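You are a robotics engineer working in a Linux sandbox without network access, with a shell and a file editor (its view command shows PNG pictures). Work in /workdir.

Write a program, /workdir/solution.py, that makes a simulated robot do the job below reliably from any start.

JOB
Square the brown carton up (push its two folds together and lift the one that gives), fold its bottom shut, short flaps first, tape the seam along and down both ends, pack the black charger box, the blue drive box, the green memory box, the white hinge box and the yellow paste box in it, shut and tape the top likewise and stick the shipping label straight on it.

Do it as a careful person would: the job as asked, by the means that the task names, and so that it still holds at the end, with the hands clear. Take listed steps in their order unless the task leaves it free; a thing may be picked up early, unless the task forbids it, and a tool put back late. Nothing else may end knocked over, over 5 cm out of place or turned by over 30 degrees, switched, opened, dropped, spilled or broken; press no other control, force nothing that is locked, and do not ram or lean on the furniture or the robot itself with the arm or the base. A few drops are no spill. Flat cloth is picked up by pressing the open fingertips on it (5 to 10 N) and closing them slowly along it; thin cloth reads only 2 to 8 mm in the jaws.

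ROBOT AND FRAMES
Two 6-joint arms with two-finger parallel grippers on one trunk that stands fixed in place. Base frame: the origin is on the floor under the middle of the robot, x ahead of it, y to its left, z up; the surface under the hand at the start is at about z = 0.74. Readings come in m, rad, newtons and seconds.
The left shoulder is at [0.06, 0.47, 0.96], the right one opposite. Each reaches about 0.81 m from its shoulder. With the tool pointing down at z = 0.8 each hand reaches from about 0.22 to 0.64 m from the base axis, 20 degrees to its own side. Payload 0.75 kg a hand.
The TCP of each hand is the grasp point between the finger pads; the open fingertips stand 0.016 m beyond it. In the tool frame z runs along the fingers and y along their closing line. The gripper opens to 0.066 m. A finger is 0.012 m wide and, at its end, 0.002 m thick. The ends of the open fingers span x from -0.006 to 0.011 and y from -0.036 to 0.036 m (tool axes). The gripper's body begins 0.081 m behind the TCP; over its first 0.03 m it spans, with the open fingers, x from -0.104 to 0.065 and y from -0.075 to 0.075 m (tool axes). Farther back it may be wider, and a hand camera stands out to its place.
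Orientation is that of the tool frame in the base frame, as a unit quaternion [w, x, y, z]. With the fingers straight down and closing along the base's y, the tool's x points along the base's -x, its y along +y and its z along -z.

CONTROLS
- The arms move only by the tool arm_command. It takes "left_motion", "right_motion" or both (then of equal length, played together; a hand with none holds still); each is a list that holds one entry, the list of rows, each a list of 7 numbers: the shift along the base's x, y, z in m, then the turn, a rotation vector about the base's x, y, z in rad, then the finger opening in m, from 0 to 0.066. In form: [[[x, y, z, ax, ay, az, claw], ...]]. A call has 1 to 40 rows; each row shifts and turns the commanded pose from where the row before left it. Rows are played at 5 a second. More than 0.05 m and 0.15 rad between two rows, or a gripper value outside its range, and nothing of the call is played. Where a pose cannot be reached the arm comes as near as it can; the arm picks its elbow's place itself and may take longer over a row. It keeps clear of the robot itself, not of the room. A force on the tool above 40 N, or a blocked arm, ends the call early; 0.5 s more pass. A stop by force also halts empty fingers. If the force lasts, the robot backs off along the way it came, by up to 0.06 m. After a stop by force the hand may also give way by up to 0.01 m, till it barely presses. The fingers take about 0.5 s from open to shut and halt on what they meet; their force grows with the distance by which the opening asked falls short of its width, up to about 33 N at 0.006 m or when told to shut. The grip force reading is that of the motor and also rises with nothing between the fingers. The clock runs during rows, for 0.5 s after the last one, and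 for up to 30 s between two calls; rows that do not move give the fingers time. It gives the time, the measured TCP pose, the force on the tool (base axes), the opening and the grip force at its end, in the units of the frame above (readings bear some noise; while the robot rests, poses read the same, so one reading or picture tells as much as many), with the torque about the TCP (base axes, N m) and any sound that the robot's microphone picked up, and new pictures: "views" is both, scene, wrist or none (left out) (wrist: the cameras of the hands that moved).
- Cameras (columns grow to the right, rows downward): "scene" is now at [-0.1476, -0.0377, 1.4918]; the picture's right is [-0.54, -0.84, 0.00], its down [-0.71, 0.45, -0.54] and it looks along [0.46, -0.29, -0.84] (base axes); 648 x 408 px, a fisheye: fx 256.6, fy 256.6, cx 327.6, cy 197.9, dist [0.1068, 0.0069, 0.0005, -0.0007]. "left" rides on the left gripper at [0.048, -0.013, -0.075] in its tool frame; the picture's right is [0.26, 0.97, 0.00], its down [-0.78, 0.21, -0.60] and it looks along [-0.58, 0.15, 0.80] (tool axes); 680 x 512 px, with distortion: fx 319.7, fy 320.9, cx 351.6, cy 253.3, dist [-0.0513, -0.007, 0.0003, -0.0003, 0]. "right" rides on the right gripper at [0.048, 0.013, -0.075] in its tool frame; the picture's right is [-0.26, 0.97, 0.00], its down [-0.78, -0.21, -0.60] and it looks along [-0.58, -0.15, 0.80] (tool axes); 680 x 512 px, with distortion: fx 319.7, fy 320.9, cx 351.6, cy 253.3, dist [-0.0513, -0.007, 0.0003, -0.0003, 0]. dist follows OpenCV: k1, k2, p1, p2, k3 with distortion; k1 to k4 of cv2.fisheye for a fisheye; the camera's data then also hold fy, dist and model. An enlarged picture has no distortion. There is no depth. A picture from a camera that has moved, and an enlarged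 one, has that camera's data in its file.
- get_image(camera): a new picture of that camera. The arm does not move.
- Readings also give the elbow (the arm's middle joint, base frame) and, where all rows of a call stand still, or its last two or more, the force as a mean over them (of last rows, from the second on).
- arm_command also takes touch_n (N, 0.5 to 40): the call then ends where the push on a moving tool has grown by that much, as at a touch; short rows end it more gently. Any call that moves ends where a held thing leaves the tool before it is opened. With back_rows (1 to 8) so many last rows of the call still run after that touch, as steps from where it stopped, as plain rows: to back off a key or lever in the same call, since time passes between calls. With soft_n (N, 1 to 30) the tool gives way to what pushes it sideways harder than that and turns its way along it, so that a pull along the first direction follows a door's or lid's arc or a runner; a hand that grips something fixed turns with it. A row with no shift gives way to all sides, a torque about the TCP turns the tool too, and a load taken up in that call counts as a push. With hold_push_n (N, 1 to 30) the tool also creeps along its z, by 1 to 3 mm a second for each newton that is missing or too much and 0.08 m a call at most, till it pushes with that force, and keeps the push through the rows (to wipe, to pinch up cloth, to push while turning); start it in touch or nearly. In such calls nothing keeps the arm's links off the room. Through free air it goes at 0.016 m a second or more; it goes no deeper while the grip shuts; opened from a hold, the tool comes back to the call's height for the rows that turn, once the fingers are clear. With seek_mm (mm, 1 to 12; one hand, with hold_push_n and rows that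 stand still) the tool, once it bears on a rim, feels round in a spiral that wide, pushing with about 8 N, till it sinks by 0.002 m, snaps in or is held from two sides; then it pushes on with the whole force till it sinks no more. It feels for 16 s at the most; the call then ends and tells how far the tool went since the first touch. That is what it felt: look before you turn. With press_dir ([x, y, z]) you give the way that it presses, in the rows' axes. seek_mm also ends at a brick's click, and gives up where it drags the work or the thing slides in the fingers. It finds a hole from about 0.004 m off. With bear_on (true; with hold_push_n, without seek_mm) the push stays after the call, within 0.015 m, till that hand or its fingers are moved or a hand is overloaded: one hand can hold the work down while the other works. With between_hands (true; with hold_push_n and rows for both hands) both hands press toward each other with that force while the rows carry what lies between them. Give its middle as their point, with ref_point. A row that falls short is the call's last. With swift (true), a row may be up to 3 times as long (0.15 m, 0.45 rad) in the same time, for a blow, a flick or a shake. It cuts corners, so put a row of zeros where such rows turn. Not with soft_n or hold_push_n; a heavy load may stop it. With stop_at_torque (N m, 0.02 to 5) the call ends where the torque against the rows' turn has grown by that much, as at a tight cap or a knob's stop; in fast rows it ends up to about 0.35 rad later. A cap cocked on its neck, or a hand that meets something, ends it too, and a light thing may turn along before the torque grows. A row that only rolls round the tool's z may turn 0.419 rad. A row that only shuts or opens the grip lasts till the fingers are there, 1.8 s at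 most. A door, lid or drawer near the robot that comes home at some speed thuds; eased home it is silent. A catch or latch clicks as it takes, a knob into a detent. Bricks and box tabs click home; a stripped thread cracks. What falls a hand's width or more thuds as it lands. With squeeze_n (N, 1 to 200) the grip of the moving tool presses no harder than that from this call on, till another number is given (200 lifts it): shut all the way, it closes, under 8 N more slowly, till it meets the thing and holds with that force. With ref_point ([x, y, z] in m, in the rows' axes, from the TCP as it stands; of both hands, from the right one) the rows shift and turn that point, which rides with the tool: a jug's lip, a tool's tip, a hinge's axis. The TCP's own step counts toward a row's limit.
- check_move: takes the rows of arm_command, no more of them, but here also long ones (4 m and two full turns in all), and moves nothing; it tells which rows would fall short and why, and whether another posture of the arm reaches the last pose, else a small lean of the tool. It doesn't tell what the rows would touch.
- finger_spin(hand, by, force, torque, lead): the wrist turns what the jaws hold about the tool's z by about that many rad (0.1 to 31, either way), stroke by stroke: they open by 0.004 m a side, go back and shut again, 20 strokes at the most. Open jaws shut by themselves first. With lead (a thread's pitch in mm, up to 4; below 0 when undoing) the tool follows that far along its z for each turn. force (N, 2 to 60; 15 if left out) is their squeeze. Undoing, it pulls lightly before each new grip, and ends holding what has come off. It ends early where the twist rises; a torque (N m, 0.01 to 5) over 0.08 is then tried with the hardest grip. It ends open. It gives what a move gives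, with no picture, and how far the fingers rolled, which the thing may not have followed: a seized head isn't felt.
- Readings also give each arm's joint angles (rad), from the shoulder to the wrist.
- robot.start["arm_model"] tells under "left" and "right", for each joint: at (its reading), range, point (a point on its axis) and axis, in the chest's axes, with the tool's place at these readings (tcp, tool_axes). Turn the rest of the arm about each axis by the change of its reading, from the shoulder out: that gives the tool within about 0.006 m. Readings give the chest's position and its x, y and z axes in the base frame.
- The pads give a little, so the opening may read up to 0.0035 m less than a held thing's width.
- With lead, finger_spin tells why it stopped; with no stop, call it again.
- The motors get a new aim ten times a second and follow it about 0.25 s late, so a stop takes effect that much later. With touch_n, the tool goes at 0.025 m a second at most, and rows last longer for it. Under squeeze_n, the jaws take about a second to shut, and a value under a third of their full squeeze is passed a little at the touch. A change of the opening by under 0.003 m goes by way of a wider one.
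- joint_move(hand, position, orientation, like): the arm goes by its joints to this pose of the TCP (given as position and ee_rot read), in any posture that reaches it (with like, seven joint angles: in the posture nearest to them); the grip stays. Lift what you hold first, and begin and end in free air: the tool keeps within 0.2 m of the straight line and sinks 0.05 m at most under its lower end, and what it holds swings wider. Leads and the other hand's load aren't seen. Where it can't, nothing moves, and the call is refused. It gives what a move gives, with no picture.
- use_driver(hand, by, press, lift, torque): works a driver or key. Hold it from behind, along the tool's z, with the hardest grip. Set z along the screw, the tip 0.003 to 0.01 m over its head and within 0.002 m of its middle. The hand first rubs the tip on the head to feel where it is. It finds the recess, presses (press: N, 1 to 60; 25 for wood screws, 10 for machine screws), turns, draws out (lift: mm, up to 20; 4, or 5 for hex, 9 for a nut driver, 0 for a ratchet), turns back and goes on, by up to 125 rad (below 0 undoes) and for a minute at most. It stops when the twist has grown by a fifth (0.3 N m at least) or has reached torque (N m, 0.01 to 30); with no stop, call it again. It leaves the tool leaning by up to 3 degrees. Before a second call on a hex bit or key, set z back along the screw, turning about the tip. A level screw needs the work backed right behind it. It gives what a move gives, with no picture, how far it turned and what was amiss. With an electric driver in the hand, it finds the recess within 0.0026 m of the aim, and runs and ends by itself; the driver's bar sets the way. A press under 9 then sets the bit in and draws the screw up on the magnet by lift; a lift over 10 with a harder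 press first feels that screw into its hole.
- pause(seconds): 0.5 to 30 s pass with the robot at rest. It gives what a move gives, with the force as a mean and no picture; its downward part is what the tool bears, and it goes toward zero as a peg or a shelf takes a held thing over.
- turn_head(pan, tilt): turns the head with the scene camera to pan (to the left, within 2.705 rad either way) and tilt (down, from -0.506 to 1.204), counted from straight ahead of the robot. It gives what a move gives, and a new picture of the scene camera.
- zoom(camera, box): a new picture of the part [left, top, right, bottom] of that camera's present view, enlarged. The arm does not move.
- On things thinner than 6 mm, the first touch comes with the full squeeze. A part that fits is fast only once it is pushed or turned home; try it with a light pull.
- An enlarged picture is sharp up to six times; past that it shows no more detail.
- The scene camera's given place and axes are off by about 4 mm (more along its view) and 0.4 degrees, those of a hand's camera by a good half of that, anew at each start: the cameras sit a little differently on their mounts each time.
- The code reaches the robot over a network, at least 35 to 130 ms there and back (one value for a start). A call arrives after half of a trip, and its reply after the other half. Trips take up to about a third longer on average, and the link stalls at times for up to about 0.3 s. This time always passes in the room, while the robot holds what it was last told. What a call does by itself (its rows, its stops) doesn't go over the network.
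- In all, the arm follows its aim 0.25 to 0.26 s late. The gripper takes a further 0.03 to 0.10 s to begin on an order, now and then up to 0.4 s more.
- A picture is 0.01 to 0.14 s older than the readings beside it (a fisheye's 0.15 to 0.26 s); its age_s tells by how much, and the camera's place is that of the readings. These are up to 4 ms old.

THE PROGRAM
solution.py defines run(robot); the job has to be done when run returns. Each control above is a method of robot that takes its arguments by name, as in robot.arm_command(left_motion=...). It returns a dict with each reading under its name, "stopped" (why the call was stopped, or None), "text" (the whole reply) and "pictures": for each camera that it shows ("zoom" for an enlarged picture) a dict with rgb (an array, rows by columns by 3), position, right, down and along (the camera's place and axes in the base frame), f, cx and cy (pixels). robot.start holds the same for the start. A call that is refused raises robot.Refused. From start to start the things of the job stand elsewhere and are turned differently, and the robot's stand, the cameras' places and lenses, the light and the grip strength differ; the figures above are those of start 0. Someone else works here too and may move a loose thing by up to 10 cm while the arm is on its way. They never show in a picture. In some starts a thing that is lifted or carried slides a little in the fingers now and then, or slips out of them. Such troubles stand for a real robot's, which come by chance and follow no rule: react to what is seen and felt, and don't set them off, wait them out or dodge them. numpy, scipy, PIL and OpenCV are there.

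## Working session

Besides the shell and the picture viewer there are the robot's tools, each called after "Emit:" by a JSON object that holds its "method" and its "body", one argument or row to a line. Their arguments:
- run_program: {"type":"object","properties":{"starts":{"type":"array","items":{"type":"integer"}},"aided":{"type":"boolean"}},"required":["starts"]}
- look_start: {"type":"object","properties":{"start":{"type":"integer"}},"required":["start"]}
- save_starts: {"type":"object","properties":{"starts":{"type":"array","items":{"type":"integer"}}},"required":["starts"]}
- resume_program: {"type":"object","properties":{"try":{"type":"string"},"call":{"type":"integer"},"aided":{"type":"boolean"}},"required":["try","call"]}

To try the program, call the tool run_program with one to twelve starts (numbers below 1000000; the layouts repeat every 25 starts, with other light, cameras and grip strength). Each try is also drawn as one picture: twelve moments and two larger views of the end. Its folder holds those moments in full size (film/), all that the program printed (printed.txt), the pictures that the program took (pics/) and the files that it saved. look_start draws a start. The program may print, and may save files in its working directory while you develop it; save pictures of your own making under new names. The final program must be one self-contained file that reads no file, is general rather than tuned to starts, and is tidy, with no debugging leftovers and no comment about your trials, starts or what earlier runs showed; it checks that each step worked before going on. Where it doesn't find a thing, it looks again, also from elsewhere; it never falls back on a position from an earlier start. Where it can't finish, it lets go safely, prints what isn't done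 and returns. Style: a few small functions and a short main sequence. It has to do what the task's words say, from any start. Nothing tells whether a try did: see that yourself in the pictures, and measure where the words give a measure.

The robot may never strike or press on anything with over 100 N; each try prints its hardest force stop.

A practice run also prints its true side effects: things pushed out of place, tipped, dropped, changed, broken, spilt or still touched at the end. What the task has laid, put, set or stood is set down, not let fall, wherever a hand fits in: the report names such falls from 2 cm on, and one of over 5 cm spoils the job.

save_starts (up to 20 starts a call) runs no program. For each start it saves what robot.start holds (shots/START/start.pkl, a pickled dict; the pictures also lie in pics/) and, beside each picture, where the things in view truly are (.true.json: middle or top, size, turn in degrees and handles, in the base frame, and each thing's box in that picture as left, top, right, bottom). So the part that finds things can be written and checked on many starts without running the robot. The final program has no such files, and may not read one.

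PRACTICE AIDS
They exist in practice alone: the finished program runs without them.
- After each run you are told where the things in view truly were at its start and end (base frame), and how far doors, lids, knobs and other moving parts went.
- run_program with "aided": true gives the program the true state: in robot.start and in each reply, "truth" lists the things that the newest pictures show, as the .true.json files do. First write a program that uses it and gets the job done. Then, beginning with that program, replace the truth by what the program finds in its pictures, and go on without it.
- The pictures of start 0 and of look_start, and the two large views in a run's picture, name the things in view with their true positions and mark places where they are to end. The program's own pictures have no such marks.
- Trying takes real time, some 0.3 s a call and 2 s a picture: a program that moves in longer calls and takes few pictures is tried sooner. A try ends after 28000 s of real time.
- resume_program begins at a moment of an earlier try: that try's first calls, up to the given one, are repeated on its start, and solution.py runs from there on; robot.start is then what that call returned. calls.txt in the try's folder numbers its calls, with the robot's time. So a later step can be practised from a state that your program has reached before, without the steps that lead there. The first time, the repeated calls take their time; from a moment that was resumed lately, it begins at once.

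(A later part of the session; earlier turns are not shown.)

```bash
cd /workdir; cat src/10_geometry.py src/20_robot.py
```

```text
import collections
import contextlib
import itertools

import cv2
import numpy as np
from scipy import ndimage, optimize, sparse, spatial
from scipy.spatial.transform import Rotation

cv2.setNumThreads(1)

DEG = np.pi / 180
X, Y, Z = np.eye(3)
TABLE = 0.74
OPEN = 0.066
TIP = 0.016
HANDS = ("left", "right")


class Failed(Exception):
    """A step could not be done."""


# ---------------------------------------------------------------- geometry

def unit(v):
    v = np.asarray(v, float)
    return v / np.linalg.norm(v, axis=-1, keepdims=True)


def turn(vector):
    """Rotation matrices of rotation vectors."""
    vector = np.array(vector, float)
    return Rotation.from_rotvec(vector.reshape(-1, 3)).as_matrix().reshape(vector.shape + (3,))


def turn_vector(matrix):
    return Rotation.from_matrix(np.array(matrix).reshape(-1, 3, 3)).as_rotvec().reshape(matrix.shape[:-1])


def pose(position=(0, 0, 0), rotation=np.eye(3)):
    result = np.zeros(np.broadcast_shapes(np.shape(position)[:-1], rotation.shape[:-2]) + (4, 4))
    result[..., :3, :3], result[..., :3, 3], result[..., 3, 3] = rotation, position, 1
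    return result


def level(x, y, z, angle):
    """An upright frame, turned by an angle."""
    return pose([x, y, z], turn(angle * Z))


def inverse(frame):
    return pose(-frame[:3, :3].T @ frame[:3, 3], frame[:3, :3].T)


def place(frame, points):
    """Points given in a frame, or in each of many, in that frame's parent."""
    moved = np.asarray(points, float) @ frame[..., :3, :3].swapaxes(-1, -2)
    return moved + (frame[..., None, :3, 3] if np.ndim(points) > 1 else frame[..., :3, 3])


def shifted(frame, shift):
    return pose(frame[:3, 3] + shift, frame[:3, :3])


def turned(frame, vector, about):
    rotation = turn(vector)
    return pose(about + rotation @ (frame[:3, 3] - about), rotation @ frame[:3, :3])


def gap(a, b):
    """Shift and turn that lead from pose a to pose b."""
    return np.concatenate([b[..., :3, 3] - a[..., :3, 3], turn_vector(b[..., :3, :3] @ a[..., :3, :3].swapaxes(-1, -2))], -1)


def nudged(frame, step):
    return pose(frame[..., :3, 3] + step[..., :3], turn(step[..., 3:]) @ frame[..., :3, :3])


def aim(along, closing):
    """Tool axes with the fingers along one direction, closing as nearly as can be along another."""
    z = unit(along)
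    x = unit(np.cross(closing, z))
    return np.c_[x, np.cross(z, x), z]


def fingertips(point, axes, aside=0.0):
    """The tool pose with the fingers' end at a point, or that place on its end which lies so far along the closing line."""
    return pose(point - axes @ [0, aside, TIP], axes)


def heading(angle):
    return np.array([np.cos(angle), np.sin(angle), 0.0])


def bearing(v):
    return np.arctan2(v[..., 1], v[..., 0])


def wrap(angle, period=2 * np.pi):
    return (angle + period / 2) % period - period / 2


def lattice(low, high, counts):
    """Points that fill a box evenly."""
    return np.array(list(itertools.product(*map(np.linspace, low, high, counts))))


def block(centre, half):
    """Corners of a box."""
    return lattice(np.subtract(centre, half), np.add(centre, half), (2, 2, 2))


class Solid:
    """A box with its frame at its middle."""

    def __init__(self, frame, half):
        self.frame, self.half = frame, np.array(half, float)

    @property
    def middle(self):
        return self.frame[:3, 3]

    @property
    def corners(self):
        return place(self.frame, block(0, self.half))

    def distance(self, points):
        beyond = np.abs(place(inverse(self.frame), points)) - self.half
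        return np.linalg.norm(np.maximum(beyond, 0), axis=-1) + np.minimum(beyond.max(-1), 0)


class View:
    """A picture with its lens and its camera's pose."""

    def __init__(self, picture):
        self.rgb = np.ascontiguousarray(picture["rgb"])
        self.model = picture.get("model")
        self.dist = np.array(picture["dist"], float) if self.model else np.zeros(5)
        self.focal = np.array([picture["f"], picture.get("fy", picture["f"])], float)
        self.centre = np.array([picture["cx"], picture["cy"]], float)
        axes = Rotation.from_matrix(np.c_[picture["right"], picture["down"], picture["along"]])
        self.told = pose(picture["position"], axes.as_matrix())
        self.pose = self.told

    @property
    def eye(self):
        return self.pose[:3, 3]

    def pixels(self, points):
        local = place(inverse(self.pose), points)
        flat = local[..., :2] / np.maximum(local[..., 2:], 1e-3)
        r2, k = (flat ** 2).sum(-1, keepdims=True) + 1e-12, self.dist
        if self.model == "fisheye":
            a = np.arctan(np.sqrt(r2))
            flat = flat * a * (1 + k[0] * a ** 2 + k[1] * a ** 4 + k[2] * a ** 6 + k[3] * a ** 8) / np.sqrt(r2)
        else:
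            r2 = np.minimum(r2, 3.0)
            flat = flat * (1 + k[0] * r2 + k[1] * r2 ** 2)
        return flat * self.focal + self.centre

    def slopes(self, pixels):
        """Undistorted picture coordinates at unit depth."""
        flat = ((np.asarray(pixels, float) - self.centre) / self.focal).reshape(-1, 1, 2)
        undo = cv2.fisheye.undistortPoints if self.model == "fisheye" else cv2.undistortPoints
        return undo(flat, np.eye(3), self.dist).reshape(np.shape(pixels))

    def rays(self, pixels):
        flat = self.slopes(pixels)
        return unit(np.concatenate([flat, np.ones_like(flat[..., :1])], -1) @ self.pose[:3, :3].T)

    def at_height(self, pixels, height):
        rays = self.rays(pixels)
        return self.eye + rays * (height - self.eye[2]) / rays[..., 2:]

    def shows(self, points, margin=2):
        pixels = self.pixels(points)
        inside = (pixels > margin) & (pixels < np.array(self.rgb.shape[1::-1]) - 1 - margin)
        return inside.all(-1) & (place(inverse(self.pose), points)[..., 2] > 0.02)

    def sample(self, points, image=None):
        """The picture's values at a two-dimensional array of points."""
        pixels = self.pixels(points).astype(np.float32)
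        return cv2.remap(self.rgb if image is None else image, pixels, None, cv2.INTER_LINEAR)


# ---------------------------------------------------------------- arms and cameras

JOINTS = [0, 1, 3, 4, 5, 6]
UPPER_ARM, FOREARM, HAND = np.array([0.0595, 0, 0.3]), 0.3, 0.2
LINK_MASSES = (0.8, 0.6, 0.9)
# Spread of an arm's errors: joint offsets, sag of shoulder and elbow, then the camera's seat.
ARM_ERRORS = np.r_[np.array([1.5, 1.5, 1.5, 3, 3, 3, 0.2, 0.2, 1.0]) * DEG, [0.0025] * 3, [0.25 * DEG] * 3]
HEAD_ERRORS = np.r_[0.003, 0.003, 0.005, [0.35 * DEG] * 3]
# How far a joint gives per N m, and how far friction holds it back, idle and per N m.
GIVE = np.array([14.5, 3.0, 2.7, 11.0, 8.0, 25.0]) / 1000
DRAG = np.array([[4.2, 2.0, 5.8, 1.8, 1.2, 4.5], [0.0, 1.5, 0.6, 0.0, 0.0, 0.0]]) / 1000
# Points on the gripper's rail, its two cameras, its motor and one finger, in the tool frame.
GRIPPER = np.vstack([lattice([-0.033, -0.077, -0.098], [0.028, 0.077, -0.078], (3, 7, 2)),
                     lattice([0.042, -0.024, -0.094], [0.063, 0.024, -0.074], (2, 3, 2)),
                     [[x, y, z] for y in (-0.027, 0, 0.027) for x, z in
                      ((-0.108, -0.097), (-0.117, -0.119), (-0.075, -0.139), (-0.07, -0.112), (-0.042, -0.132))],
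                     lattice([-0.028, -0.03, -0.19], [0.028, 0.03, -0.135], (2, 3, 3))])
FINGER = np.vstack([lattice([-w, 0, z], [w, t, z], (2, 2, 1)) for w, t, z in
                    ((0.006, 0.002, TIP), (0.011, 0.007, 0), (0.017, 0.013, -0.02), (0.027, 0.021, -0.048))])

Aim = collections.namedtuple("Aim", "pose opening push", defaults=(None, None, None))
Plan = collections.namedtuple("Plan", "score arm choice run postures opening")


class Arm:
    """One arm's kinematics, its calibration and what it was last told."""

    def __init__(self, name, start):
        model = start["arm_model"][name]
        self.name = name
        self.side = 1 if name == "left" else -1
        self.limits = np.array(model["range"])[JOINTS].T
        self.shoulder = np.array(model["point"][1]) + start["chest position"]
        self.errors = np.zeros(len(ARM_ERRORS))
        self.read(start)
        self.carry()
        self.opening, self.push = OPEN, np.zeros(3)
        self.command, self.goal, self.plan, self.trend = self.reading, self.pose, self.joints, np.zeros(6)

    def read(self, reply):
        w, x, y, z = reply[self.name + "_ee_rot"]
        self.reading = pose(reply[self.name + "_position"], Rotation.from_quat([x, y, z, w]).as_matrix())
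        self.joints = self.solve(self.reading, np.array(reply[self.name + "_joint angles"])[JOINTS])[0]
        self.width = reply[self.name + "_width"]
        self.force = np.array(reply[self.name + "_force"])

    def carry(self, points=np.zeros((0, 3)), weight=0.0, middle=0 * Z, contact=TIP * Z):
        """Note what the hand holds: its outline, its weight and where it bears on the work, in the tool frame."""
        self.carried, self.load, self.contact = points, (weight, middle), contact

    def chain(self, joints):
        """Tool pose, and each joint's point and axis, at these angles."""
        roll = -self.side * Z
        own_axes = np.array([roll, Y, Y, roll, Y, roll])
        turns = turn(own_axes * joints[..., None])
        rotation, point, points, axes = np.eye(3), self.shoulder + 0 * joints[..., :3], [], []
        for k, link in enumerate((0 * Z, UPPER_ARM, FOREARM * Z, 0 * Z, 0 * Z, HAND * Z)):
            rotation = rotation @ turns[..., k, :, :]
            points.append(point)
            axes.append(rotation @ own_axes[k])
            point = point + rotation @ link
        return pose(point, rotation), np.stack(points, -2), np.stack(axes, -2)

    def solve(self, target, near):
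        """The joint angles for a tool pose that are nearest to the given ones, and how much reach is to spare."""
        wrist = place(target, -HAND * Z) - self.shoulder
        reach, swing = np.linalg.norm(wrist, axis=-1), bearing(wrist)
        upper, offset = np.linalg.norm(UPPER_ARM), np.arctan2(UPPER_ARM[0], UPPER_ARM[2])
        bend = np.arccos(np.clip((reach ** 2 - upper ** 2 - FOREARM ** 2) / (2 * upper * FOREARM), -1, 1))
        lean = np.arccos(wrist[..., 2] / reach) - np.arctan2(FOREARM * np.sin(bend), upper + FOREARM * np.cos(bend))
        rest = turn(-Y * (lean + bend)[..., None]) @ turn(-Z * swing[..., None]) @ target[..., :3, :3]
        joints = np.stack([-self.side * swing, lean - offset, bend + offset, -self.side * bearing(rest[..., 2]),
                           np.arccos(np.clip(rest[..., 2, 2], -1, 1)),
                           -self.side * np.arctan2(rest[..., 2, 1], -rest[..., 2, 0])], -1)
        one, other = wrap(joints - near), wrap(flipped(joints) - near)
        return near + np.where((one ** 2 - other ** 2).sum(-1, keepdims=True) < 0, one, other), upper + FOREARM - reach

    def weight(self, joints):
        """The torque of the arm's own weight on each joint."""
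        tool, points, axes = self.chain(joints)
        centres = [points[..., 1:3, :].mean(-2), points[..., 2:4, :].mean(-2), place(tool, -0.11 * Z)]
        return sum(-9.81 * mass * np.cross(axes, centre[..., None, :] - points)[..., 2] * (np.arange(6) <= last)
                   for mass, centre, last in zip(LINK_MASSES, centres, (1, 2, 5)))

    def twist(self, joints, errors):
        """How far each joint truly stands from its reading."""
        sag = (self.weight(joints) - [0, 6, 3, 0, 0, 0]) * [0, errors[6], errors[7], 0, 0, 0]
        return errors[:6] + sag + joints * [0, errors[8], 0, 0, 0, 0]

    def true_pose(self, joints, errors=None):
        return self.chain(joints + self.twist(joints, self.errors if errors is None else errors))[0]

    @property
    def pose(self):
        return self.true_pose(self.joints)

    def camera_pose(self, view, errors):
        return self.true_pose(view.joints, errors) @ view.seat @ pose(errors[9:12], turn(errors[12:]))

    def posture(self, target, near):
        """The joint readings with which the tool truly is at the target, and how much reach is to spare."""
        actual, spare = self.solve(target, near + self.errors[:6])
        return actual - self.twist(actual - self.errors[:6], self.errors), spare

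    def follow(self, runs, onward):
        """The postures along runs of poses, for each way to begin them, and each one's least margin in rad."""
        first = wrap(self.posture(runs[:, 0], self.plan)[0])
        postures, margin = [first[None] if onward else np.array([first, wrap(flipped(first))])], np.inf
        for targets in runs.swapaxes(0, 1):
            joints, spare = self.posture(targets, postures[-1])
            inside = np.minimum(joints - self.limits[0], self.limits[1] - joints).min(-1)
            margin = np.minimum(margin, np.minimum(np.minimum(inside, 15 * spare - 0.05), 0.8 - np.abs(joints - postures[-1]).max(-1)))
            postures.append(joints)
        return np.stack(postures[1:], -2), margin

    def outline(self, joints, opening):
        """Points along the links, on the gripper's body, and on the fingers and their load."""
        tool, points, _ = self.chain(joints + self.errors[:6])
        links = np.concatenate([np.linspace(points[..., 1, :], points[..., 2, :], 6, axis=-2)[..., 2:, :],
                                np.linspace(points[..., 2, :], points[..., 3, :], 9, axis=-2)[..., 1:, :]], -2)
        finger = FINGER + opening / 2 * Y
        ends = place(tool, np.vstack([finger, finger * [1, -1, 1], self.carried]))
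        return links.reshape(-1, 3), place(tool, GRIPPER).reshape(-1, 3), ends.reshape(-1, 3)

    def row(self, aim):
        """The next row toward an aim, allowing for calibration, sag, friction and the wanted push."""
        joints, _ = self.posture(aim.pose, self.plan)
        self.trend = np.clip(self.trend + (joints - self.plan) / 0.002, -1, 1)
        tool, points, axes = self.chain(joints)
        torque = self.weight(joints)
        for force, point in ((-self.load[0] * Z, self.load[1]), (-aim.push, self.contact)):
            torque += (axes * np.cross(place(tool, point) - points, force)).sum(1)
        lead = self.trend * (DRAG[0] + DRAG[1] * np.abs(torque)) - GIVE * torque
        step = gap(self.command, self.chain(joints + lead)[0])
        step /= max(1, np.linalg.norm(step[:3]) / 0.049, np.linalg.norm(step[3:]) / 0.148)
        self.command, self.plan = nudged(self.command, step), joints
        self.goal, self.opening, self.push = aim
        return np.r_[step, np.clip(aim.opening, 0, OPEN)].tolist()


def flipped(joints):
    """The other posture of the wrist that gives the same tool pose."""
    return joints * [1, 1, 1, 1, -1, 1] + [0, 0, 0, np.pi, 0, np.pi]


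def as_aim(target):
    return target if isinstance(target, Aim) else Aim(target)


def densified(runs):
    """Runs of poses with so many put between that no step is long."""
    steps = gap(runs[:, :-1], runs[:, 1:])
    lengths = np.maximum(np.linalg.norm(steps[..., :3], axis=-1) / 0.04, np.linalg.norm(steps[..., 3:], axis=-1) / 0.2)
    between = [nudged(runs[:, k], steps[:, k] * share) for k, length in enumerate(lengths.max(0))
               for share in np.linspace(0, 1, int(length) + 2)[1:]]
    return np.stack([runs[:, 0]] + between, 1)


def thinned(aims, begin):
    """Those of a path's aims that lie about a row apart."""
    kept = []
    for aim, following in zip(aims, aims[1:]):
        step = gap(kept[-1].pose if kept else begin, following.pose)
        if np.linalg.norm(step[:3]) > 0.048 or np.linalg.norm(step[3:]) > 0.144:
            kept.append(aim)
    return kept + aims[-1:]


def first_good(options, enough=0.4):
    """Of options (plans, anything), the first whose plans all have enough to spare, or else the best."""
    best = (-np.inf, None)
    for option in options:
        best = max(best, (min(plan.score for plan in option[0]), option), key=lambda entry: entry[0])
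        if best[0] >= enough:
            break
    if best[1] is None:
        raise Failed("there is no room on the table")
    return best[1]


class Rig:
    """The robot, moved and read in true coordinates, and the solids that it knows of."""

    def __init__(self, robot):
        self.robot = robot
        self.left, self.right = (Arm(name, robot.start) for name in HANDS)
        self.arms = (self.left, self.right)
        self.head_errors = np.zeros(6)
        self.heard = ""
        self.world = {"table": Solid(pose([0.6, 0, TABLE - 0.05]), [0.5, 1.5, 0.05]),
                      "trunk": Solid(pose([-0.1, 0, 0.6]), [0.275, 0.65, 0.24]),
                      "mast": Solid(pose([-0.25, 0, 1.2]), [0.12, 0.12, 0.5])}

    def other(self, arm):
        return self.right if arm is self.left else self.left

    def call(self, control, **arguments):
        reply = getattr(self.robot, control)(**arguments)
        self.heard += "".join(line for line in reply["text"].splitlines() if line.startswith("heard"))
        if "left_position" in reply:
            for arm in self.arms:
                arm.read(reply)
        return reply

    def move(self, paths, speed=0.2, spin=0.6, rest=1, **options):
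        """Play {arm: [pose or Aim, ...]} together."""
        tracks = {arm: [Aim(arm.goal, arm.opening, arm.push)] for arm in paths}
        for stage in zip(*paths.values()):
            begins = [track[-1] for track in tracks.values()]
            ends = [Aim(*(old if new is None else new for old, new in zip(begin, as_aim(end)))) for begin, end in zip(begins, stage)]
            gaps = [gap(begin.pose, end.pose) for begin, end in zip(begins, ends)]
            seconds = max(max(np.linalg.norm(g[:3]) / speed, np.linalg.norm(g[3:]) / spin,
                              np.linalg.norm(end.push - begin.push) / 15) for g, begin, end in zip(gaps, begins, ends))
            count = max(1, int(np.ceil(5 * seconds - 0.05)))
            for track, begin, end, g in zip(tracks.values(), begins, ends, gaps):
                track += [Aim(nudged(begin.pose, g * s), *(a + (b - a) * s for a, b in zip(begin[1:], end[1:])))
                          for s in np.arange(1, count + 1) / count]
        tracks = {arm: track[1:] + track[-1:] * rest for arm, track in tracks.items()}
        total = len(next(iter(tracks.values())))
        for part in np.array_split(np.arange(total), -(-total // 40)):
            motions = {arm.name + "_motion": [[arm.row(track[k]) for k in part]] for arm, track in tracks.items()}
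            reply = self.call("arm_command", **motions, **options)
            if reply["stopped"] or "out of reach" in reply["text"]:
                for arm in paths:
                    self.sync(arm)
                raise Failed(f"a move was cut short ({reply['stopped'] or 'out of reach'})")

    def sync(self, arm):
        """Tell the arm to stay where it is, so that the robot's commanded pose is the one kept here."""
        arm.command, arm.plan, arm.trend = arm.reading, arm.joints, np.zeros(6)
        arm.row(Aim(arm.pose, arm.opening, np.zeros(3)))
        x, y, z, w = Rotation.from_matrix(arm.command[:3, :3]).as_quat()
        self.call("joint_move", hand=arm.name, position=arm.command[:3, 3].tolist(), orientation=[w, x, y, z],
                  like=np.insert(arm.joints, 2, 0).tolist())

    def grip(self, arm, opening, **options):
        self.move({arm: [Aim(opening=opening)]}, rest=3, **options)

    @contextlib.contextmanager
    def without(self, name):
        """Leave a solid out of the world for a while."""
        solid = self.world.pop(name)
        try:
            yield solid
        finally:
            self.world[name] = solid

    def room(self, points, ignore=()):
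        """How far each point is from the nearest solid."""
        return np.min([solid.distance(points) for name, solid in self.world.items() if name not in ignore], axis=0)

    def clearance(self, arm, postures, opening, touch=(), beside=None):
        """How far the arm keeps from the other arm and from all solids, but for those that its fingers may touch."""
        other = self.other(arm)
        links, body, ends = arm.outline(postures, opening)
        theirs = other.outline(*((beside.postures, beside.opening) if beside else (other.plan, other.opening)))
        gaps = [self.room(links).min() - 0.04, self.room(body).min(), self.room(ends, touch).min()]
        for points, radius in ((theirs[0], 0.045), (np.vstack(theirs[1:]), 0.008)):
            tree = spatial.cKDTree(points)
            gaps += [tree.query(mine, distance_upper_bound=0.14)[0].min() - radius - own
                     for mine, own in ((links, 0.04), (np.vstack([body, ends]), 0))]
        return min(gaps)

    def plan(self, arm, make, opening, touch=(), beside=None, onward=False, **choices):
        """Of the runs that make gives for all choices, each listed best first, the one with the most to spare."""
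        ranks = list(itertools.product(*(range(len(values)) for values in choices.values())))
        picks = [{name: values[k] for (name, values), k in zip(choices.items(), rank)} for rank in ranks]
        runs = [[as_aim(target) for target in make(**pick)] for pick in picks]
        poses = np.array([[arm.goal] * onward + [aim.pose for aim in run if aim.pose is not None] for run in runs])
        postures, margins = arm.follow(densified(poses), onward)
        cost = 0.05 * np.array([sum(rank) for rank in ranks]) + 0.04 * np.abs(postures[:, :, 0] - arm.plan).max(-1)
        merit = lambda spare, cost: np.where(spare < 0, spare - cost / 100, np.minimum(spare, 1) / (1 + cost))
        hopes, best = merit(margins / 0.25, cost), Plan(-np.inf, *[None] * 5)
        for wrist, k in zip(*np.unravel_index(np.argsort(-hopes, axis=None), hopes.shape)):
            if hopes[wrist, k] <= best.score or hopes[wrist, k] < 0 and best.arm:
                break
            spare = min(margins[wrist, k] / 0.25, self.clearance(arm, postures[wrist, k], opening, touch, beside) / 0.025)
            if merit(spare, cost[wrist, k]) > best.score:
                best = Plan(float(merit(spare, cost[wrist, k])), arm, picks[k], runs[k], postures[wrist, k], opening)
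        note("plan", make.__qualname__, arm.name, best.score, best.choice)
        return best

    def find_way(self, arm, goal, opening):
        """Postures that lead to the goal clear of everything, by way of one or two others if need be."""
        chance, best = np.random.default_rng(0), (-np.inf, None)
        clear = lambda postures: self.clearance(arm, np.array(postures), max(opening, arm.opening))
        wanted = min(0.025, clear([arm.plan, goal]) - 0.003)
        for trial in range(400):
            shares = np.sort(chance.random(0 if trial == 0 else 1 + trial % 2))
            spread = min(1, 0.15 + trial / 100) * np.array([0.5, 0.4, 0.4, 0.6, 0.5, 0.5])
            stops = [np.clip(arm.plan + (goal - arm.plan) * share + spread * (chance.normal(size=6) - [0, 1, 0, 0, 0, 0]),
                             arm.limits[0] + 0.1, arm.limits[1] - 0.1) for share in shares]
            if stops and clear(stops) < 0.03:
                continue
            way = np.vstack([np.linspace(a, b, 2 + int(np.abs(b - a).max() / 0.08))[1:]
                             for a, b in zip([arm.plan] + stops, stops + [goal])])
            best = max(best, (clear(way), way), key=lambda entry: entry[0])
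            if best[0] >= wanted:
                break
        note("way", arm.name, trial, best[0], wanted)
        if best[0] < wanted - 0.015:
            raise Failed(f"the {arm.name} arm finds no clear way")
        return best[1]

    def travel(self, arm, goal, opening):
        """Bring the arm through free air to a posture."""
        way = [Aim(target, opening) for target in arm.true_pose(self.find_way(arm, goal, opening))]
        self.move({arm: thinned(way, arm.goal)}, speed=0.24, spin=0.72)

    def enter(self, *plans):
        """Bring the arms to where their plans begin."""
        for plan in plans:
            if plan.score < 0:
                raise Failed(f"the {plan.arm.name} arm cannot get at its work")
        for plan in plans:
            self.travel(plan.arm, plan.postures[0], plan.opening if not len(plan.arm.carried) else plan.arm.opening)

    def play(self, plans, part, **options):
        """Play a slice of the plans' runs together."""
        self.move({plan.arm: plan.run[part] for plan in plans}, **options)

    def look(self, arm):
        """A picture of a hand's camera, at its true pose."""
        view = View(self.call("get_image", camera=arm.name)["pictures"][arm.name])
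        view.arm, view.joints, view.seat = arm, arm.joints, inverse(arm.reading) @ view.told
        view.pose = arm.camera_pose(view, arm.errors)
        return view

    def turn_head(self, pan, tilt):
        self.overview = View(self.call("turn_head", pan=pan, tilt=tilt)["pictures"]["scene"])
        return self.overview

    def survey(self, points):
        """An enlarged picture of the head's camera that holds these points, at its true pose."""
        pixels = self.overview.pixels(points).reshape(-1, 2)
        middle, half = (pixels.max(0) + pixels.min(0)) / 2, np.ptp(pixels, axis=0).max() / 2
        size = np.array(self.overview.rgb.shape[1::-1])
        box = np.r_[np.maximum(middle - half, 0), np.minimum(middle + half, size)]
        view = View(self.call("zoom", camera="scene", box=[int(v) for v in box])["pictures"]["zoom"])
        view.arm = None
        view.pose = view.told @ pose(self.head_errors[:3], turn(self.head_errors[3:]))
        return view
```

```bash
cd /workdir; cat src/30_calibrate.py src/40_things.py src/60_carton.py
```

```text
# ---------------------------------------------------------------- calibration

PARKED = np.array([-0.1, -0.35, 1.75, 0.0, 1.55, -0.1])
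LOOKOUTS = np.array([[0.94, -0.2, 1.97, -0.29, 0.85, 0.66], [0.89, -0.19, 2.4, -1.22, 0.74, 0.26],
                     [1.12, 0.06, 1.59, -0.66, 1.46, -0.99], [0.84, 0.7, 0.89, -0.47, 1.7, 0.22],
                     [0.9, 0.3, 1.4, 0.1, 1.0, 1.4], [0.53, -0.06, 2.3, 1.15, 0.55, -0.34],
                     [-0.25, -0.06, 2.25, 0.99, 1.17, -1.14], [-0.45, -0.54, 2.31, 0.84, 1.6, -0.82]])


def joint_path(arm, joints, steps=8):
    """Poses that lead the arm straight through its joint space to these angles."""
    return [arm.true_pose(q) for q in np.linspace(arm.plan, joints, steps + 1)[1:]]


def parked(arm):
    return Plan(1, arm, {}, [], PARKED[None], OPEN)


def park(rig, *arms):
    for arm in arms:
        rig.travel(arm, PARKED, OPEN)


def find_tracks(views):
    """Marks seen in several pictures: rows of (mark, picture), their slopes, and the marks' rough places."""
    sift, found = cv2.SIFT_create(nfeatures=900, contrastThreshold=0.02), []
    for view in views:
        grey = cv2.cvtColor(view.rgb, cv2.COLOR_RGB2GRAY)
        keys, codes = sift.detectAndCompute(grey, None)
        pixels = np.array([key.pt for key in keys]) - 0.25
        found.append((view.slopes(pixels), view.rays(pixels), np.sqrt(codes / codes.sum(1, keepdims=True))))
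    first = np.cumsum([0] + [len(f[0]) for f in found])
    links = []
    for i, j in itertools.combinations(range(len(views)), 2):
        if not (views[i].arm or views[j].arm):
            continue
        distance = 2 - 2 * found[i][2] @ found[j][2].T
        nearest = np.partition(distance, 1, axis=1)
        a = np.flatnonzero(nearest[:, 0] < 0.55 * nearest[:, 1])
        b = distance[a].argmin(1)
        normal = unit(np.cross(found[i][1][a], views[j].eye - views[i].eye))
        likely = np.abs((normal * found[j][1][b]).sum(1)) < 0.2
        likely &= np.linalg.norm(found[i][0][a] - found[j][0][b], axis=1) > 0.01
        a, b = a[likely], b[likely]
        if len(a) >= 12:
            _, good = cv2.findEssentialMat(found[i][0][a], found[j][0][b], np.eye(3), cv2.RANSAC, 0.99, 0.003, 300)
            if good is not None and good.sum() >= 10:
                links += list(np.c_[a + first[i], b + first[j]][good.ravel() > 0])
    graph = sparse.coo_matrix((np.ones(len(links)), np.transpose(links)), shape=(first[-1],) * 2)
    groups = sparse.csgraph.connected_components(graph, directed=False)[1]
    owner = np.repeat(np.arange(len(views)), np.diff(first))
    slopes, rays = (np.vstack([f[k] for f in found]) for k in (0, 1))
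    eyes = np.array([view.eye for view in views])
    rows, marks = [], []
    for group in np.flatnonzero(np.bincount(groups) >= 3):
        keys = np.flatnonzero(groups == group)
        across = np.eye(3) - rays[keys, :, None] * rays[keys, None, :]
        mark = np.linalg.lstsq(across.sum(0), np.einsum("nij,nj->i", across, eyes[owner[keys]]), rcond=None)[0]
        if len(set(owner[keys])) == len(keys) and 0.15 < mark[0] < 1 and 0.65 < mark[2] < 1.1:
            rows += [(len(marks), owner[key], key) for key in keys]
            marks.append(mark)
    rows = np.array(rows)
    return rows[:, :2], slopes[rows[:, 2]], np.array(marks)


def camera_poses(rig, views, errors):
    left, right, head = np.split(errors, [len(ARM_ERRORS), 2 * len(ARM_ERRORS)])
    return np.array([v.arm.camera_pose(v, left if v.arm.side > 0 else right) if v.arm
                     else v.told @ pose(head[:3], turn(head[3:])) for v in views])


def adjust_bundle(rig, views):
    """The errors of both arms and the head that make all pictures agree, and the share of marks that fit."""
    rows, slopes, marks = find_tracks(views)
    mark, owner = rows.T
    spread = np.r_[ARM_ERRORS, ARM_ERRORS, HEAD_ERRORS]
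    focal = np.array([min(view.focal[0], 600) for view in views])[owner, None]
    errors = np.zeros(len(spread))
    for count, tolerance in enumerate(np.r_[np.geomspace(30, 0.6, 10), [0.6] * 4]):
        cameras = camera_poses(rig, views, errors * spread)
        if count % 5 == 0:
            pull = np.array([[gap(a, b) / 0.01 for a, b in zip(cameras, camera_poses(rig, views, (errors + step) * spread))]
                             for step in 0.01 * np.eye(len(spread))]).transpose(1, 2, 0)
        offset, axes = marks[mark] - cameras[owner, :3, 3], cameras[owner, :3, :3]
        local = np.einsum("nij,ni->nj", axes, offset)
        miss = (local[:, :2] / local[:, 2:] - slopes) * focal
        weight = 1 / np.sqrt(1 + (miss ** 2).sum(1, keepdims=True) / tolerance ** 2)
        lens = np.concatenate([np.tile(np.eye(2), (len(mark), 1, 1)), -(local[:, :2] / local[:, 2:])[:, :, None]], 2)
        by_mark = lens @ axes.transpose(0, 2, 1) * (weight * focal / local[:, 2:])[:, :, None]
        by_error = np.concatenate([-by_mark, np.cross(by_mark, offset[:, None])], 2) @ pull[owner]
        both = np.concatenate([by_mark, by_error, (miss * weight)[:, :, None]], 2)
        sums = np.zeros((len(marks), 3, both.shape[2]))
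        np.add.at(sums, mark, by_mark.transpose(0, 2, 1) @ both)
        solved = np.linalg.solve(sums[:, :, :3] + 10 * np.eye(3), sums[:, :, 3:])
        flat = both[:, :, 3:].reshape(2 * len(mark), -1)
        system = flat.T @ flat - np.einsum("nij,nik->jk", sums[:, :, 3:], solved)
        step = -np.linalg.solve(system[:-1, :-1] + np.eye(len(spread)), system[:-1, -1] + errors)
        errors += step
        marks -= solved[:, :, -1] + solved[:, :, :-1] @ step
    fits = np.linalg.norm(miss, axis=1) < 1.5
    note("bundle", len(marks), np.bincount(owner[fits], minlength=len(views)), np.median(np.linalg.norm(miss, axis=1)), errors,
         np.sqrt(np.diag(np.linalg.inv(system[:-1, :-1] + np.eye(len(spread))))))
    return errors * spread, fits.mean()


def calibrate(rig):
    """Learn how far the arms and the head truly stand from their readings."""
    rig.move({arm: [shifted(arm.goal, max(0, 1.0 - arm.goal[2, 3]) * Z)] for arm in rig.arms})
    for arm in rig.arms:
        rig.sync(arm)
    views = []
    for left, right in zip(LOOKOUTS[::-1], LOOKOUTS):
        rig.move({rig.left: joint_path(rig.left, left), rig.right: joint_path(rig.right, right)},
                 speed=0.24, spin=0.7, rest=3)
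        views += [rig.look(arm) for arm in rig.arms]
    rig.move({arm: joint_path(arm, PARKED) for arm in rig.arms}, speed=0.24, spin=0.7)
    rig.turn_head(-0.1, 0.85)
    views += [rig.survey(block([x, y, 0.8], [0.1, 0.15, 0.06])) for x, y in
              ((0.7, -0.25), (0.7, 0.05), (0.65, 0.4), (0.45, 0.3), (0.48, 0.05))]
    keep("calibration", views)
    errors, share = adjust_bundle(rig, views)
    if share < 0.6:
        raise Failed("the cameras' pictures do not agree")
    rig.left.errors, rig.right.errors, rig.head_errors = np.split(errors, [len(ARM_ERRORS), 2 * len(ARM_ERRORS)])
    for arm in rig.arms:
        arm.goal = arm.true_pose(arm.plan)


# ---------------------------------------------------------------- the things of the job

CARD, FLAP = 0.0035, 0.091
LENGTH, BREADTH, DEPTH = 0.24, 0.18, 0.101
BODY = np.array([BREADTH / 2 + CARD, LENGTH / 2 + CARD, DEPTH / 2])
BOXES = {"blue drive box": (0.105, 0.052, 0.022), "green memory box": (0.095, 0.042, 0.019),
         "black charger box": (0.1, 0.055, 0.036), "white hinge box": (0.085, 0.05, 0.028),
         "yellow paste box": (0.11, 0.032, 0.022)}
LABEL, FEEDER = np.array([0.12, 0.091]), np.array([0.118, 0.12, 0.075])
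# The tape gun as it lies on its side, x from handle to roller: the middles and sizes of its parts.
ROLLER, ROLLER_RADIUS = np.array([0.139, -0.052, 0.029]), 0.0125
ROLL, ROLL_RADIUS = np.array([0.035, 0.009, 0.029]), 0.055
HANDLE, HANDLE_HALF = np.array([-0.087, -0.016, 0.029]), np.array([0.065, 0.011, 0.017])
GUN_WEIGHT = 4.5


class Carton:
    """The squared carton: the spot under its middle (y along it, to the left) and how often it has been tumbled."""

    def __init__(self, spot):
        self.spot, self.tumbles, self.hollow = spot, 0, False
        self.beyond = {"bottom": FLAP, "top": FLAP}

    def height(self, tumbles):
        """The height of its middle after so many quarter turns, the first of which brings the bottom up."""
        return (BODY[0], BODY[2] + FLAP, BODY[0], BODY[2] + CARD)[tumbles]

    @property
    def body(self):
        """The frame at its middle, with z toward its bottom."""
        return self.spot @ pose(self.height(self.tumbles) * Z, turn((self.tumbles - 1) * np.pi / 2 * Y))

    @property
    def lid(self):
        """The level frame between the hinges of the upper long flaps."""
        return shifted(self.spot, (self.height(self.tumbles) + BODY[2]) * Z)

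    @property
    def upper(self):
        return "bottom" if self.tumbles < 2 else "top"

    def distance(self, points):
        if self.hollow:
            local = place(inverse(self.lid), points)
            sideways = (np.abs(local[..., :2]) - BODY[:2] + CARD).max(-1)
            return np.hypot(sideways, np.maximum(local[..., 2] - FLAP + 0.025, 0))
        bottom, top = self.beyond["bottom"], self.beyond["top"]
        return Solid(self.body @ pose((bottom - top) / 2 * Z), BODY + (bottom + top) / 2 * Z).distance(points)


class Gun:
    """The tape gun where it lies."""

    def __init__(self, frame):
        self.frame = frame

    def distance(self, points):
        local = place(inverse(self.frame), points)
        rounds = [np.maximum(np.linalg.norm((local - middle)[..., :2], axis=-1) - radius, local[..., 2] - 0.06)
                  for middle, radius in ((ROLL, ROLL_RADIUS), (ROLLER - [0.015, -0.008, 0], 0.03))]
        return np.min(rounds + [Solid(pose(HANDLE), HANDLE_HALF).distance(local)], axis=0)


def ring(middle, radius, count=12):
    """Points round a level circle."""
    angles = np.arange(count) * 2 * np.pi / count
    return middle + radius * np.c_[np.cos(angles), np.sin(angles), 0 * angles]


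GUN_OUTLINE = np.vstack([ring(middle + side * 0.027 * Z, radius, count) for side in (-1, 1) for middle, radius, count in
                         ((ROLL, ROLL_RADIUS, 12), (ROLLER, ROLLER_RADIUS, 6))] + [lattice(HANDLE - HANDLE_HALF, HANDLE + HANDLE_HALF, (5, 2, 2))])


# ---------------------------------------------------------------- squaring, tumbling and folding the carton

def slanted(tilt, toward, closing):
    """Tool axes that point down, and by so many degrees toward a level direction."""
    return aim(np.sin(tilt * DEG) * toward - np.cos(tilt * DEG) * Z, closing)


def at_left_fold(flat, tilt, swing, roll, along, out=0.0, up=0.0012):
    axes = turn(swing * DEG * Z) @ slanted(tilt, -Y, roll * Y)
    return flat @ fingertips([along, LENGTH / 2 + out, up], axes, roll * 0.002)


def at_right_fold(flat, tilt, swing, roll, along, angle=2, out=0.0, up=0.0):
    """The pose with one finger on the right fold, the wall under it raised to an angle."""
    wall, normal = turn(-angle * DEG * X) @ -Y, turn(-angle * DEG * X) @ Z
    inset = np.interp(angle, [30, 90], [0, 1]) * (CARD * normal + np.interp(angle, [90, 135], [0.004, 0.009]) * wall)
    point = [along, -LENGTH / 2, 0.0027 + up] + (BREADTH + out) * wall - inset
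    return flat @ fingertips(point, turn(swing * DEG * Z) @ slanted(tilt, Y, roll * Y), -roll * 0.015)


def plan_squaring(rig, flat):
    """Where along the folds, and how, both hands can bear on them."""
    def left_run(**grasp):
        return [at_left_fold(flat, **grasp, out=out, up=up) for out, up in ((0.02, 0.09), (0.01, 0.012), (0, 0.002))]

    def right_run(**grasp):
        return ([at_right_fold(flat, **grasp, out=0.007, up=up) for up in (0.09, 0)]
                + [at_right_fold(flat, **grasp, angle=angle) for angle in (2, 45, 90, 135)])

    options = []
    for along in (0, -0.02, 0.02, -0.035):
        common = dict(touch=("table", "carton"), roll=(1, -1), along=(along,), swing=(0, 12, -12, 24, -24))
        options.append([rig.plan(rig.left, left_run, 0.004, tilt=(36, 42, 30), **common),
                        rig.plan(rig.right, right_run, 0.03, tilt=(22, 17), **common)])
    return max(options, key=lambda plans: min(plan.score for plan in plans) - 3 * abs(plans[0].choice["along"]))


def feel_table(rig, poses):
    """Touch the table with each hand at these poses; tell how much higher than reckoned it is there."""
    rig.move({arm: [shifted(low, 0.012 * Z)] for arm, low in poses.items()}, rest=0)
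    rig.move({arm: [shifted(low, -0.009 * Z)] for arm, low in poses.items()}, speed=0.03, rest=3)
    return [arm.pose[2, 3] - low[2, 3] for arm, low in poses.items()]


def raise_fold(rig, flat, plans, slide):
    """Push the two folds together, lift the right one till the walls stand, and slide the tube to the right."""
    left, right = (plan.choice for plan in plans)
    rig.enter(*plans)
    lifts = feel_table(rig, {rig.left: at_left_fold(flat, **left, out=0.01, up=0),
                             rig.right: at_right_fold(flat, **right, out=0.007, up=-0.009)})

    def stage(angle, slid=0.0):
        frame, wall = flat @ pose(-slid * Y), turn(-angle * DEG * X) @ -Y
        push = -np.interp(angle, [15, 40], [16, 12]) * wall + 4 * min(angle / 52, 1) * np.cross(wall, X)
        counter = -push[1] * np.interp(angle, [50, 80], [1, 0.3]) * Y
        return (Aim(at_left_fold(shifted(frame, lifts[0] * Z), **left), None, flat[:3, :3] @ counter),
                Aim(at_right_fold(shifted(frame, lifts[1] * Z), **right, angle=angle), None, flat[:3, :3] @ push))

    rig.move({arm: [shifted(arm.goal, (aim.pose - arm.goal)[2, 3] * Z), aim.pose, aim] for arm, aim in zip(rig.arms, stage(2))},
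             speed=0.03, rest=2)
    rig.move(dict(zip(rig.arms, zip(*(stage(angle) for angle in range(5, 81, 5))))), speed=0.07, rest=2)
    return flat @ pose(-slide * Y)


def set_creases(rig, flat, grasp, begin, seconds):
    """Fold the tube well past square and hold it there, so that it springs back to square."""
    def stage(angle, force, out=0.0):
        push = force * (np.interp(angle, [90, 125], [0.35, 0]) * Y - Z)
        return Aim(at_right_fold(flat, **grasp, angle=angle, out=out), None, flat[:3, :3] @ push)

    rig.move({rig.right: [stage(angle, 11) for angle in np.linspace(begin, 135, 11)]}, speed=0.1)
    rig.call("pause", seconds=seconds)
    rig.move({rig.right: [stage(angle, 4) for angle in range(130, 89, -5)] + [stage(84, 0), stage(78, 0, 0.035)]}, speed=0.12)


def square_up(rig, flat):
    plans = plan_squaring(rig, flat)
    flat = raise_fold(rig, flat, plans, 0.0)
    rig.move({rig.left: [Aim(at_left_fold(flat, **plans[0].choice, out=out, up=up), None, 0 * Z)
                         for out, up in ((0.005, 0.004), (0.03, 0.1), (0.16, 0.2))]})
    set_creases(rig, flat, plans[1].choice, 85, 16)
    rig.world["carton"] = Carton(flat)
    return rig.world["carton"]


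def plan_clasp(rig, carton, spot, quarters):
    """Both hands' runs that clasp the carton by its end walls and bring it to a spot, with a quarter turn or none.

    The left hand's open fingers turn it; the right hand's shut fingers are its pivot."""
    begin = shifted(carton.spot, carton.height(carton.tumbles) * Z)
    end = shifted(spot, carton.height(carton.tumbles + quarters) * Z)
    above = [shifted(frame, quarters * (TABLE + 0.215 - frame[2, 3]) * Z) for frame in (begin, end)]
    # Each stage: where the carton's middle is, how far it has turned, the squeeze, and how far off the fingers are.
    stages = ([(shifted(begin, 0.04 * Z), 0, 0, 0.045), (begin, 0, 0, 0.02), (begin, 0, 1, 0), (begin, 0, 7, 0)]
              + [(nudged(above[0], gap(*above) * share), share, 7, 0) for share in np.linspace(0, 1, 7)]
              + [(shifted(end, quarters * 0.02 * Z), 1, 7, 0), (end, 1, 7, 0), (end, 1, 0, 0), (end, 1, 0, 0.025),
                 (shifted(end, 0.04 * Z), 1, 0, 0.04)])
    grasp = (0.02 * Z, 0 * Z, 0.02 * Z, -0.015 * X)[carton.tumbles]

    def clasp(side, axes):
        spins = [turn((share if quarters else 1) * np.pi / 2 * Y) for _, share, _, _ in stages]
        return [Aim(frame @ fingertips(spin @ grasp + side * (BODY[1] + off) * Y, axes(spin)), None, -side * force * frame[:3, 1])
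                for (frame, _, force, off), spin in zip(stages, spins)]

    def pivot(lean, round_):
        return clasp(-1, lambda spin: turn(round_ * DEG * Y) @ slanted(90 - lean, Y, -X))

    def turner(lean):
        return clasp(1, lambda spin: spin @ aim(X * np.sin(lean * DEG) - Y * np.cos(lean * DEG), Z))

    with rig.without("carton"):
        right = rig.plan(rig.right, pivot, 0.0, lean=(35, 43, 25), round_=(-45, -20, -70, 0))
        return [right, rig.plan(rig.left, turner, 0.06, beside=right, lean=(25, 33, 15, 42, 5, -10))]


def move_carton(rig, carton, spots, quarters):
    """Bring the carton to the first of these spots that suits the arms."""
    plans, spot = first_good((plan_clasp(rig, carton, spot, quarters), spot) for spot in spots)
    rig.enter(*plans)
    for part, speed in ((np.s_[1:2], 0.15), (np.s_[2:4], 0.04), (np.s_[4:-4], 0.06 + 0.08 * quarters),
                        (np.s_[-4:-2], 0.04), (np.s_[-2:], 0.1)):
        rig.play(plans, part, speed=speed)
    carton.spot, carton.tumbles = spot, carton.tumbles + quarters


def on_flap(hinge, outward, angle, reach, off=0.0):
    """A point on the outer face of a flap that is folded by an angle, and that face's normal."""
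    along = Z * np.cos(angle * DEG) - outward * np.sin(angle * DEG)
    normal = outward * np.cos(angle * DEG) + Z * np.sin(angle * DEG)
    return hinge + reach * along + (CARD + off) * normal, normal


def fold_short_flaps(rig, carton, angle):
    """Fold both short flaps so far in that they spring back to level; the open jaws straddle the end walls."""
    lid, plans = carton.lid, []
    carton.beyond[carton.upper] = -0.09
    for arm in rig.arms[::-1]:
        def run(tilt, lean, roll):
            outward = arm.side * Y
            axes = slanted(tilt, -outward, roll * outward) @ turn(lean * DEG * Y)

            def at(fold, force, off=0.0):
                point, normal = on_flap(outward * LENGTH / 2 - CARD * Z, outward, fold, 0.05, off + 0.002 * (fold < 60))
                return Aim(lid @ fingertips(point, axes, -roll * OPEN / 2), None, -force * lid[:3, :3] @ normal)

            folds = np.linspace(0, angle, 11)
            return ([shifted(at(0, 0, 0.04).pose, 0.03 * Z), at(0, 0, 0.012)]
                    + [at(fold, np.interp(fold, [0, 30, 150], [0, 2, 6.5])) for fold in folds]
                    + [at(fold, force) for fold, force in ((125, 3), (105, 1), (85, 0))] + [at(85, 0).pose @ pose(-0.15 * Z)])

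        plans.append(rig.plan(arm, run, OPEN, beside=plans[0] if plans else None, touch=("carton",),
                              tilt=(24, 28), lean=(0, 12, -12), roll=(1, -1)))
    carton.beyond[carton.upper] = FLAP
    rig.enter(*plans)
    rig.play(plans, np.s_[1:2])
    rig.play(plans, np.s_[2:-4], speed=0.05)
    rig.call("pause", seconds=20)
    snap(rig, "short", block(lid[:3, 3], [0.14, 0.16, 0.1]))
    rig.play(plans, np.s_[-4:], speed=0.08)


def fold_long_flaps(rig, carton):
    """Fold both long flaps down at once, the left hand on the far one; they spring back half way."""
    lid, plans = carton.lid, []
    carton.beyond[carton.upper] = 0.0
    for arm in rig.arms[::-1]:
        def run(tilt, swing):
            outward = arm.side * X
            toward = heading(swing * DEG - (np.pi / 2 + 0.35 if arm is rig.left else 0))
            axes = slanted(tilt, toward, np.cross(Z, toward))

            def at(fold, force, off=0.0):
                point, normal = on_flap(outward * BREADTH / 2 + 0.075 * Y, outward, fold, 0.068, off + 0.003)
                return Aim(lid @ fingertips(point, axes), None, -force * lid[:3, :3] @ normal)

            return ([shifted(at(0, 0, 0.025).pose, 0.04 * Z), at(0, 0, 0.012)]
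                    + [at(fold, fold / 13) for fold in range(0, 91, 15)] + [at(70, 2), at(50, 0), at(45, 0, 0.01).pose @ pose(-0.07 * Z)])

        plans.append(rig.plan(arm, run, 0.0, beside=plans[0] if plans else None, touch=("carton",),
                              tilt=(42, 35, 52, 62), swing=(0, 20, -20, 40)))
    carton.beyond[carton.upper] = FLAP
    rig.enter(*plans)
    rig.play(plans, np.s_[1:2])
    rig.play(plans, np.s_[2:-3], speed=0.05)
    rig.call("pause", seconds=8)
    snap(rig, "long", block(lid[:3, 3], [0.14, 0.16, 0.1]))
    rig.play(plans, np.s_[-3:], speed=0.08)
    carton.beyond[carton.upper] = 0.06
```

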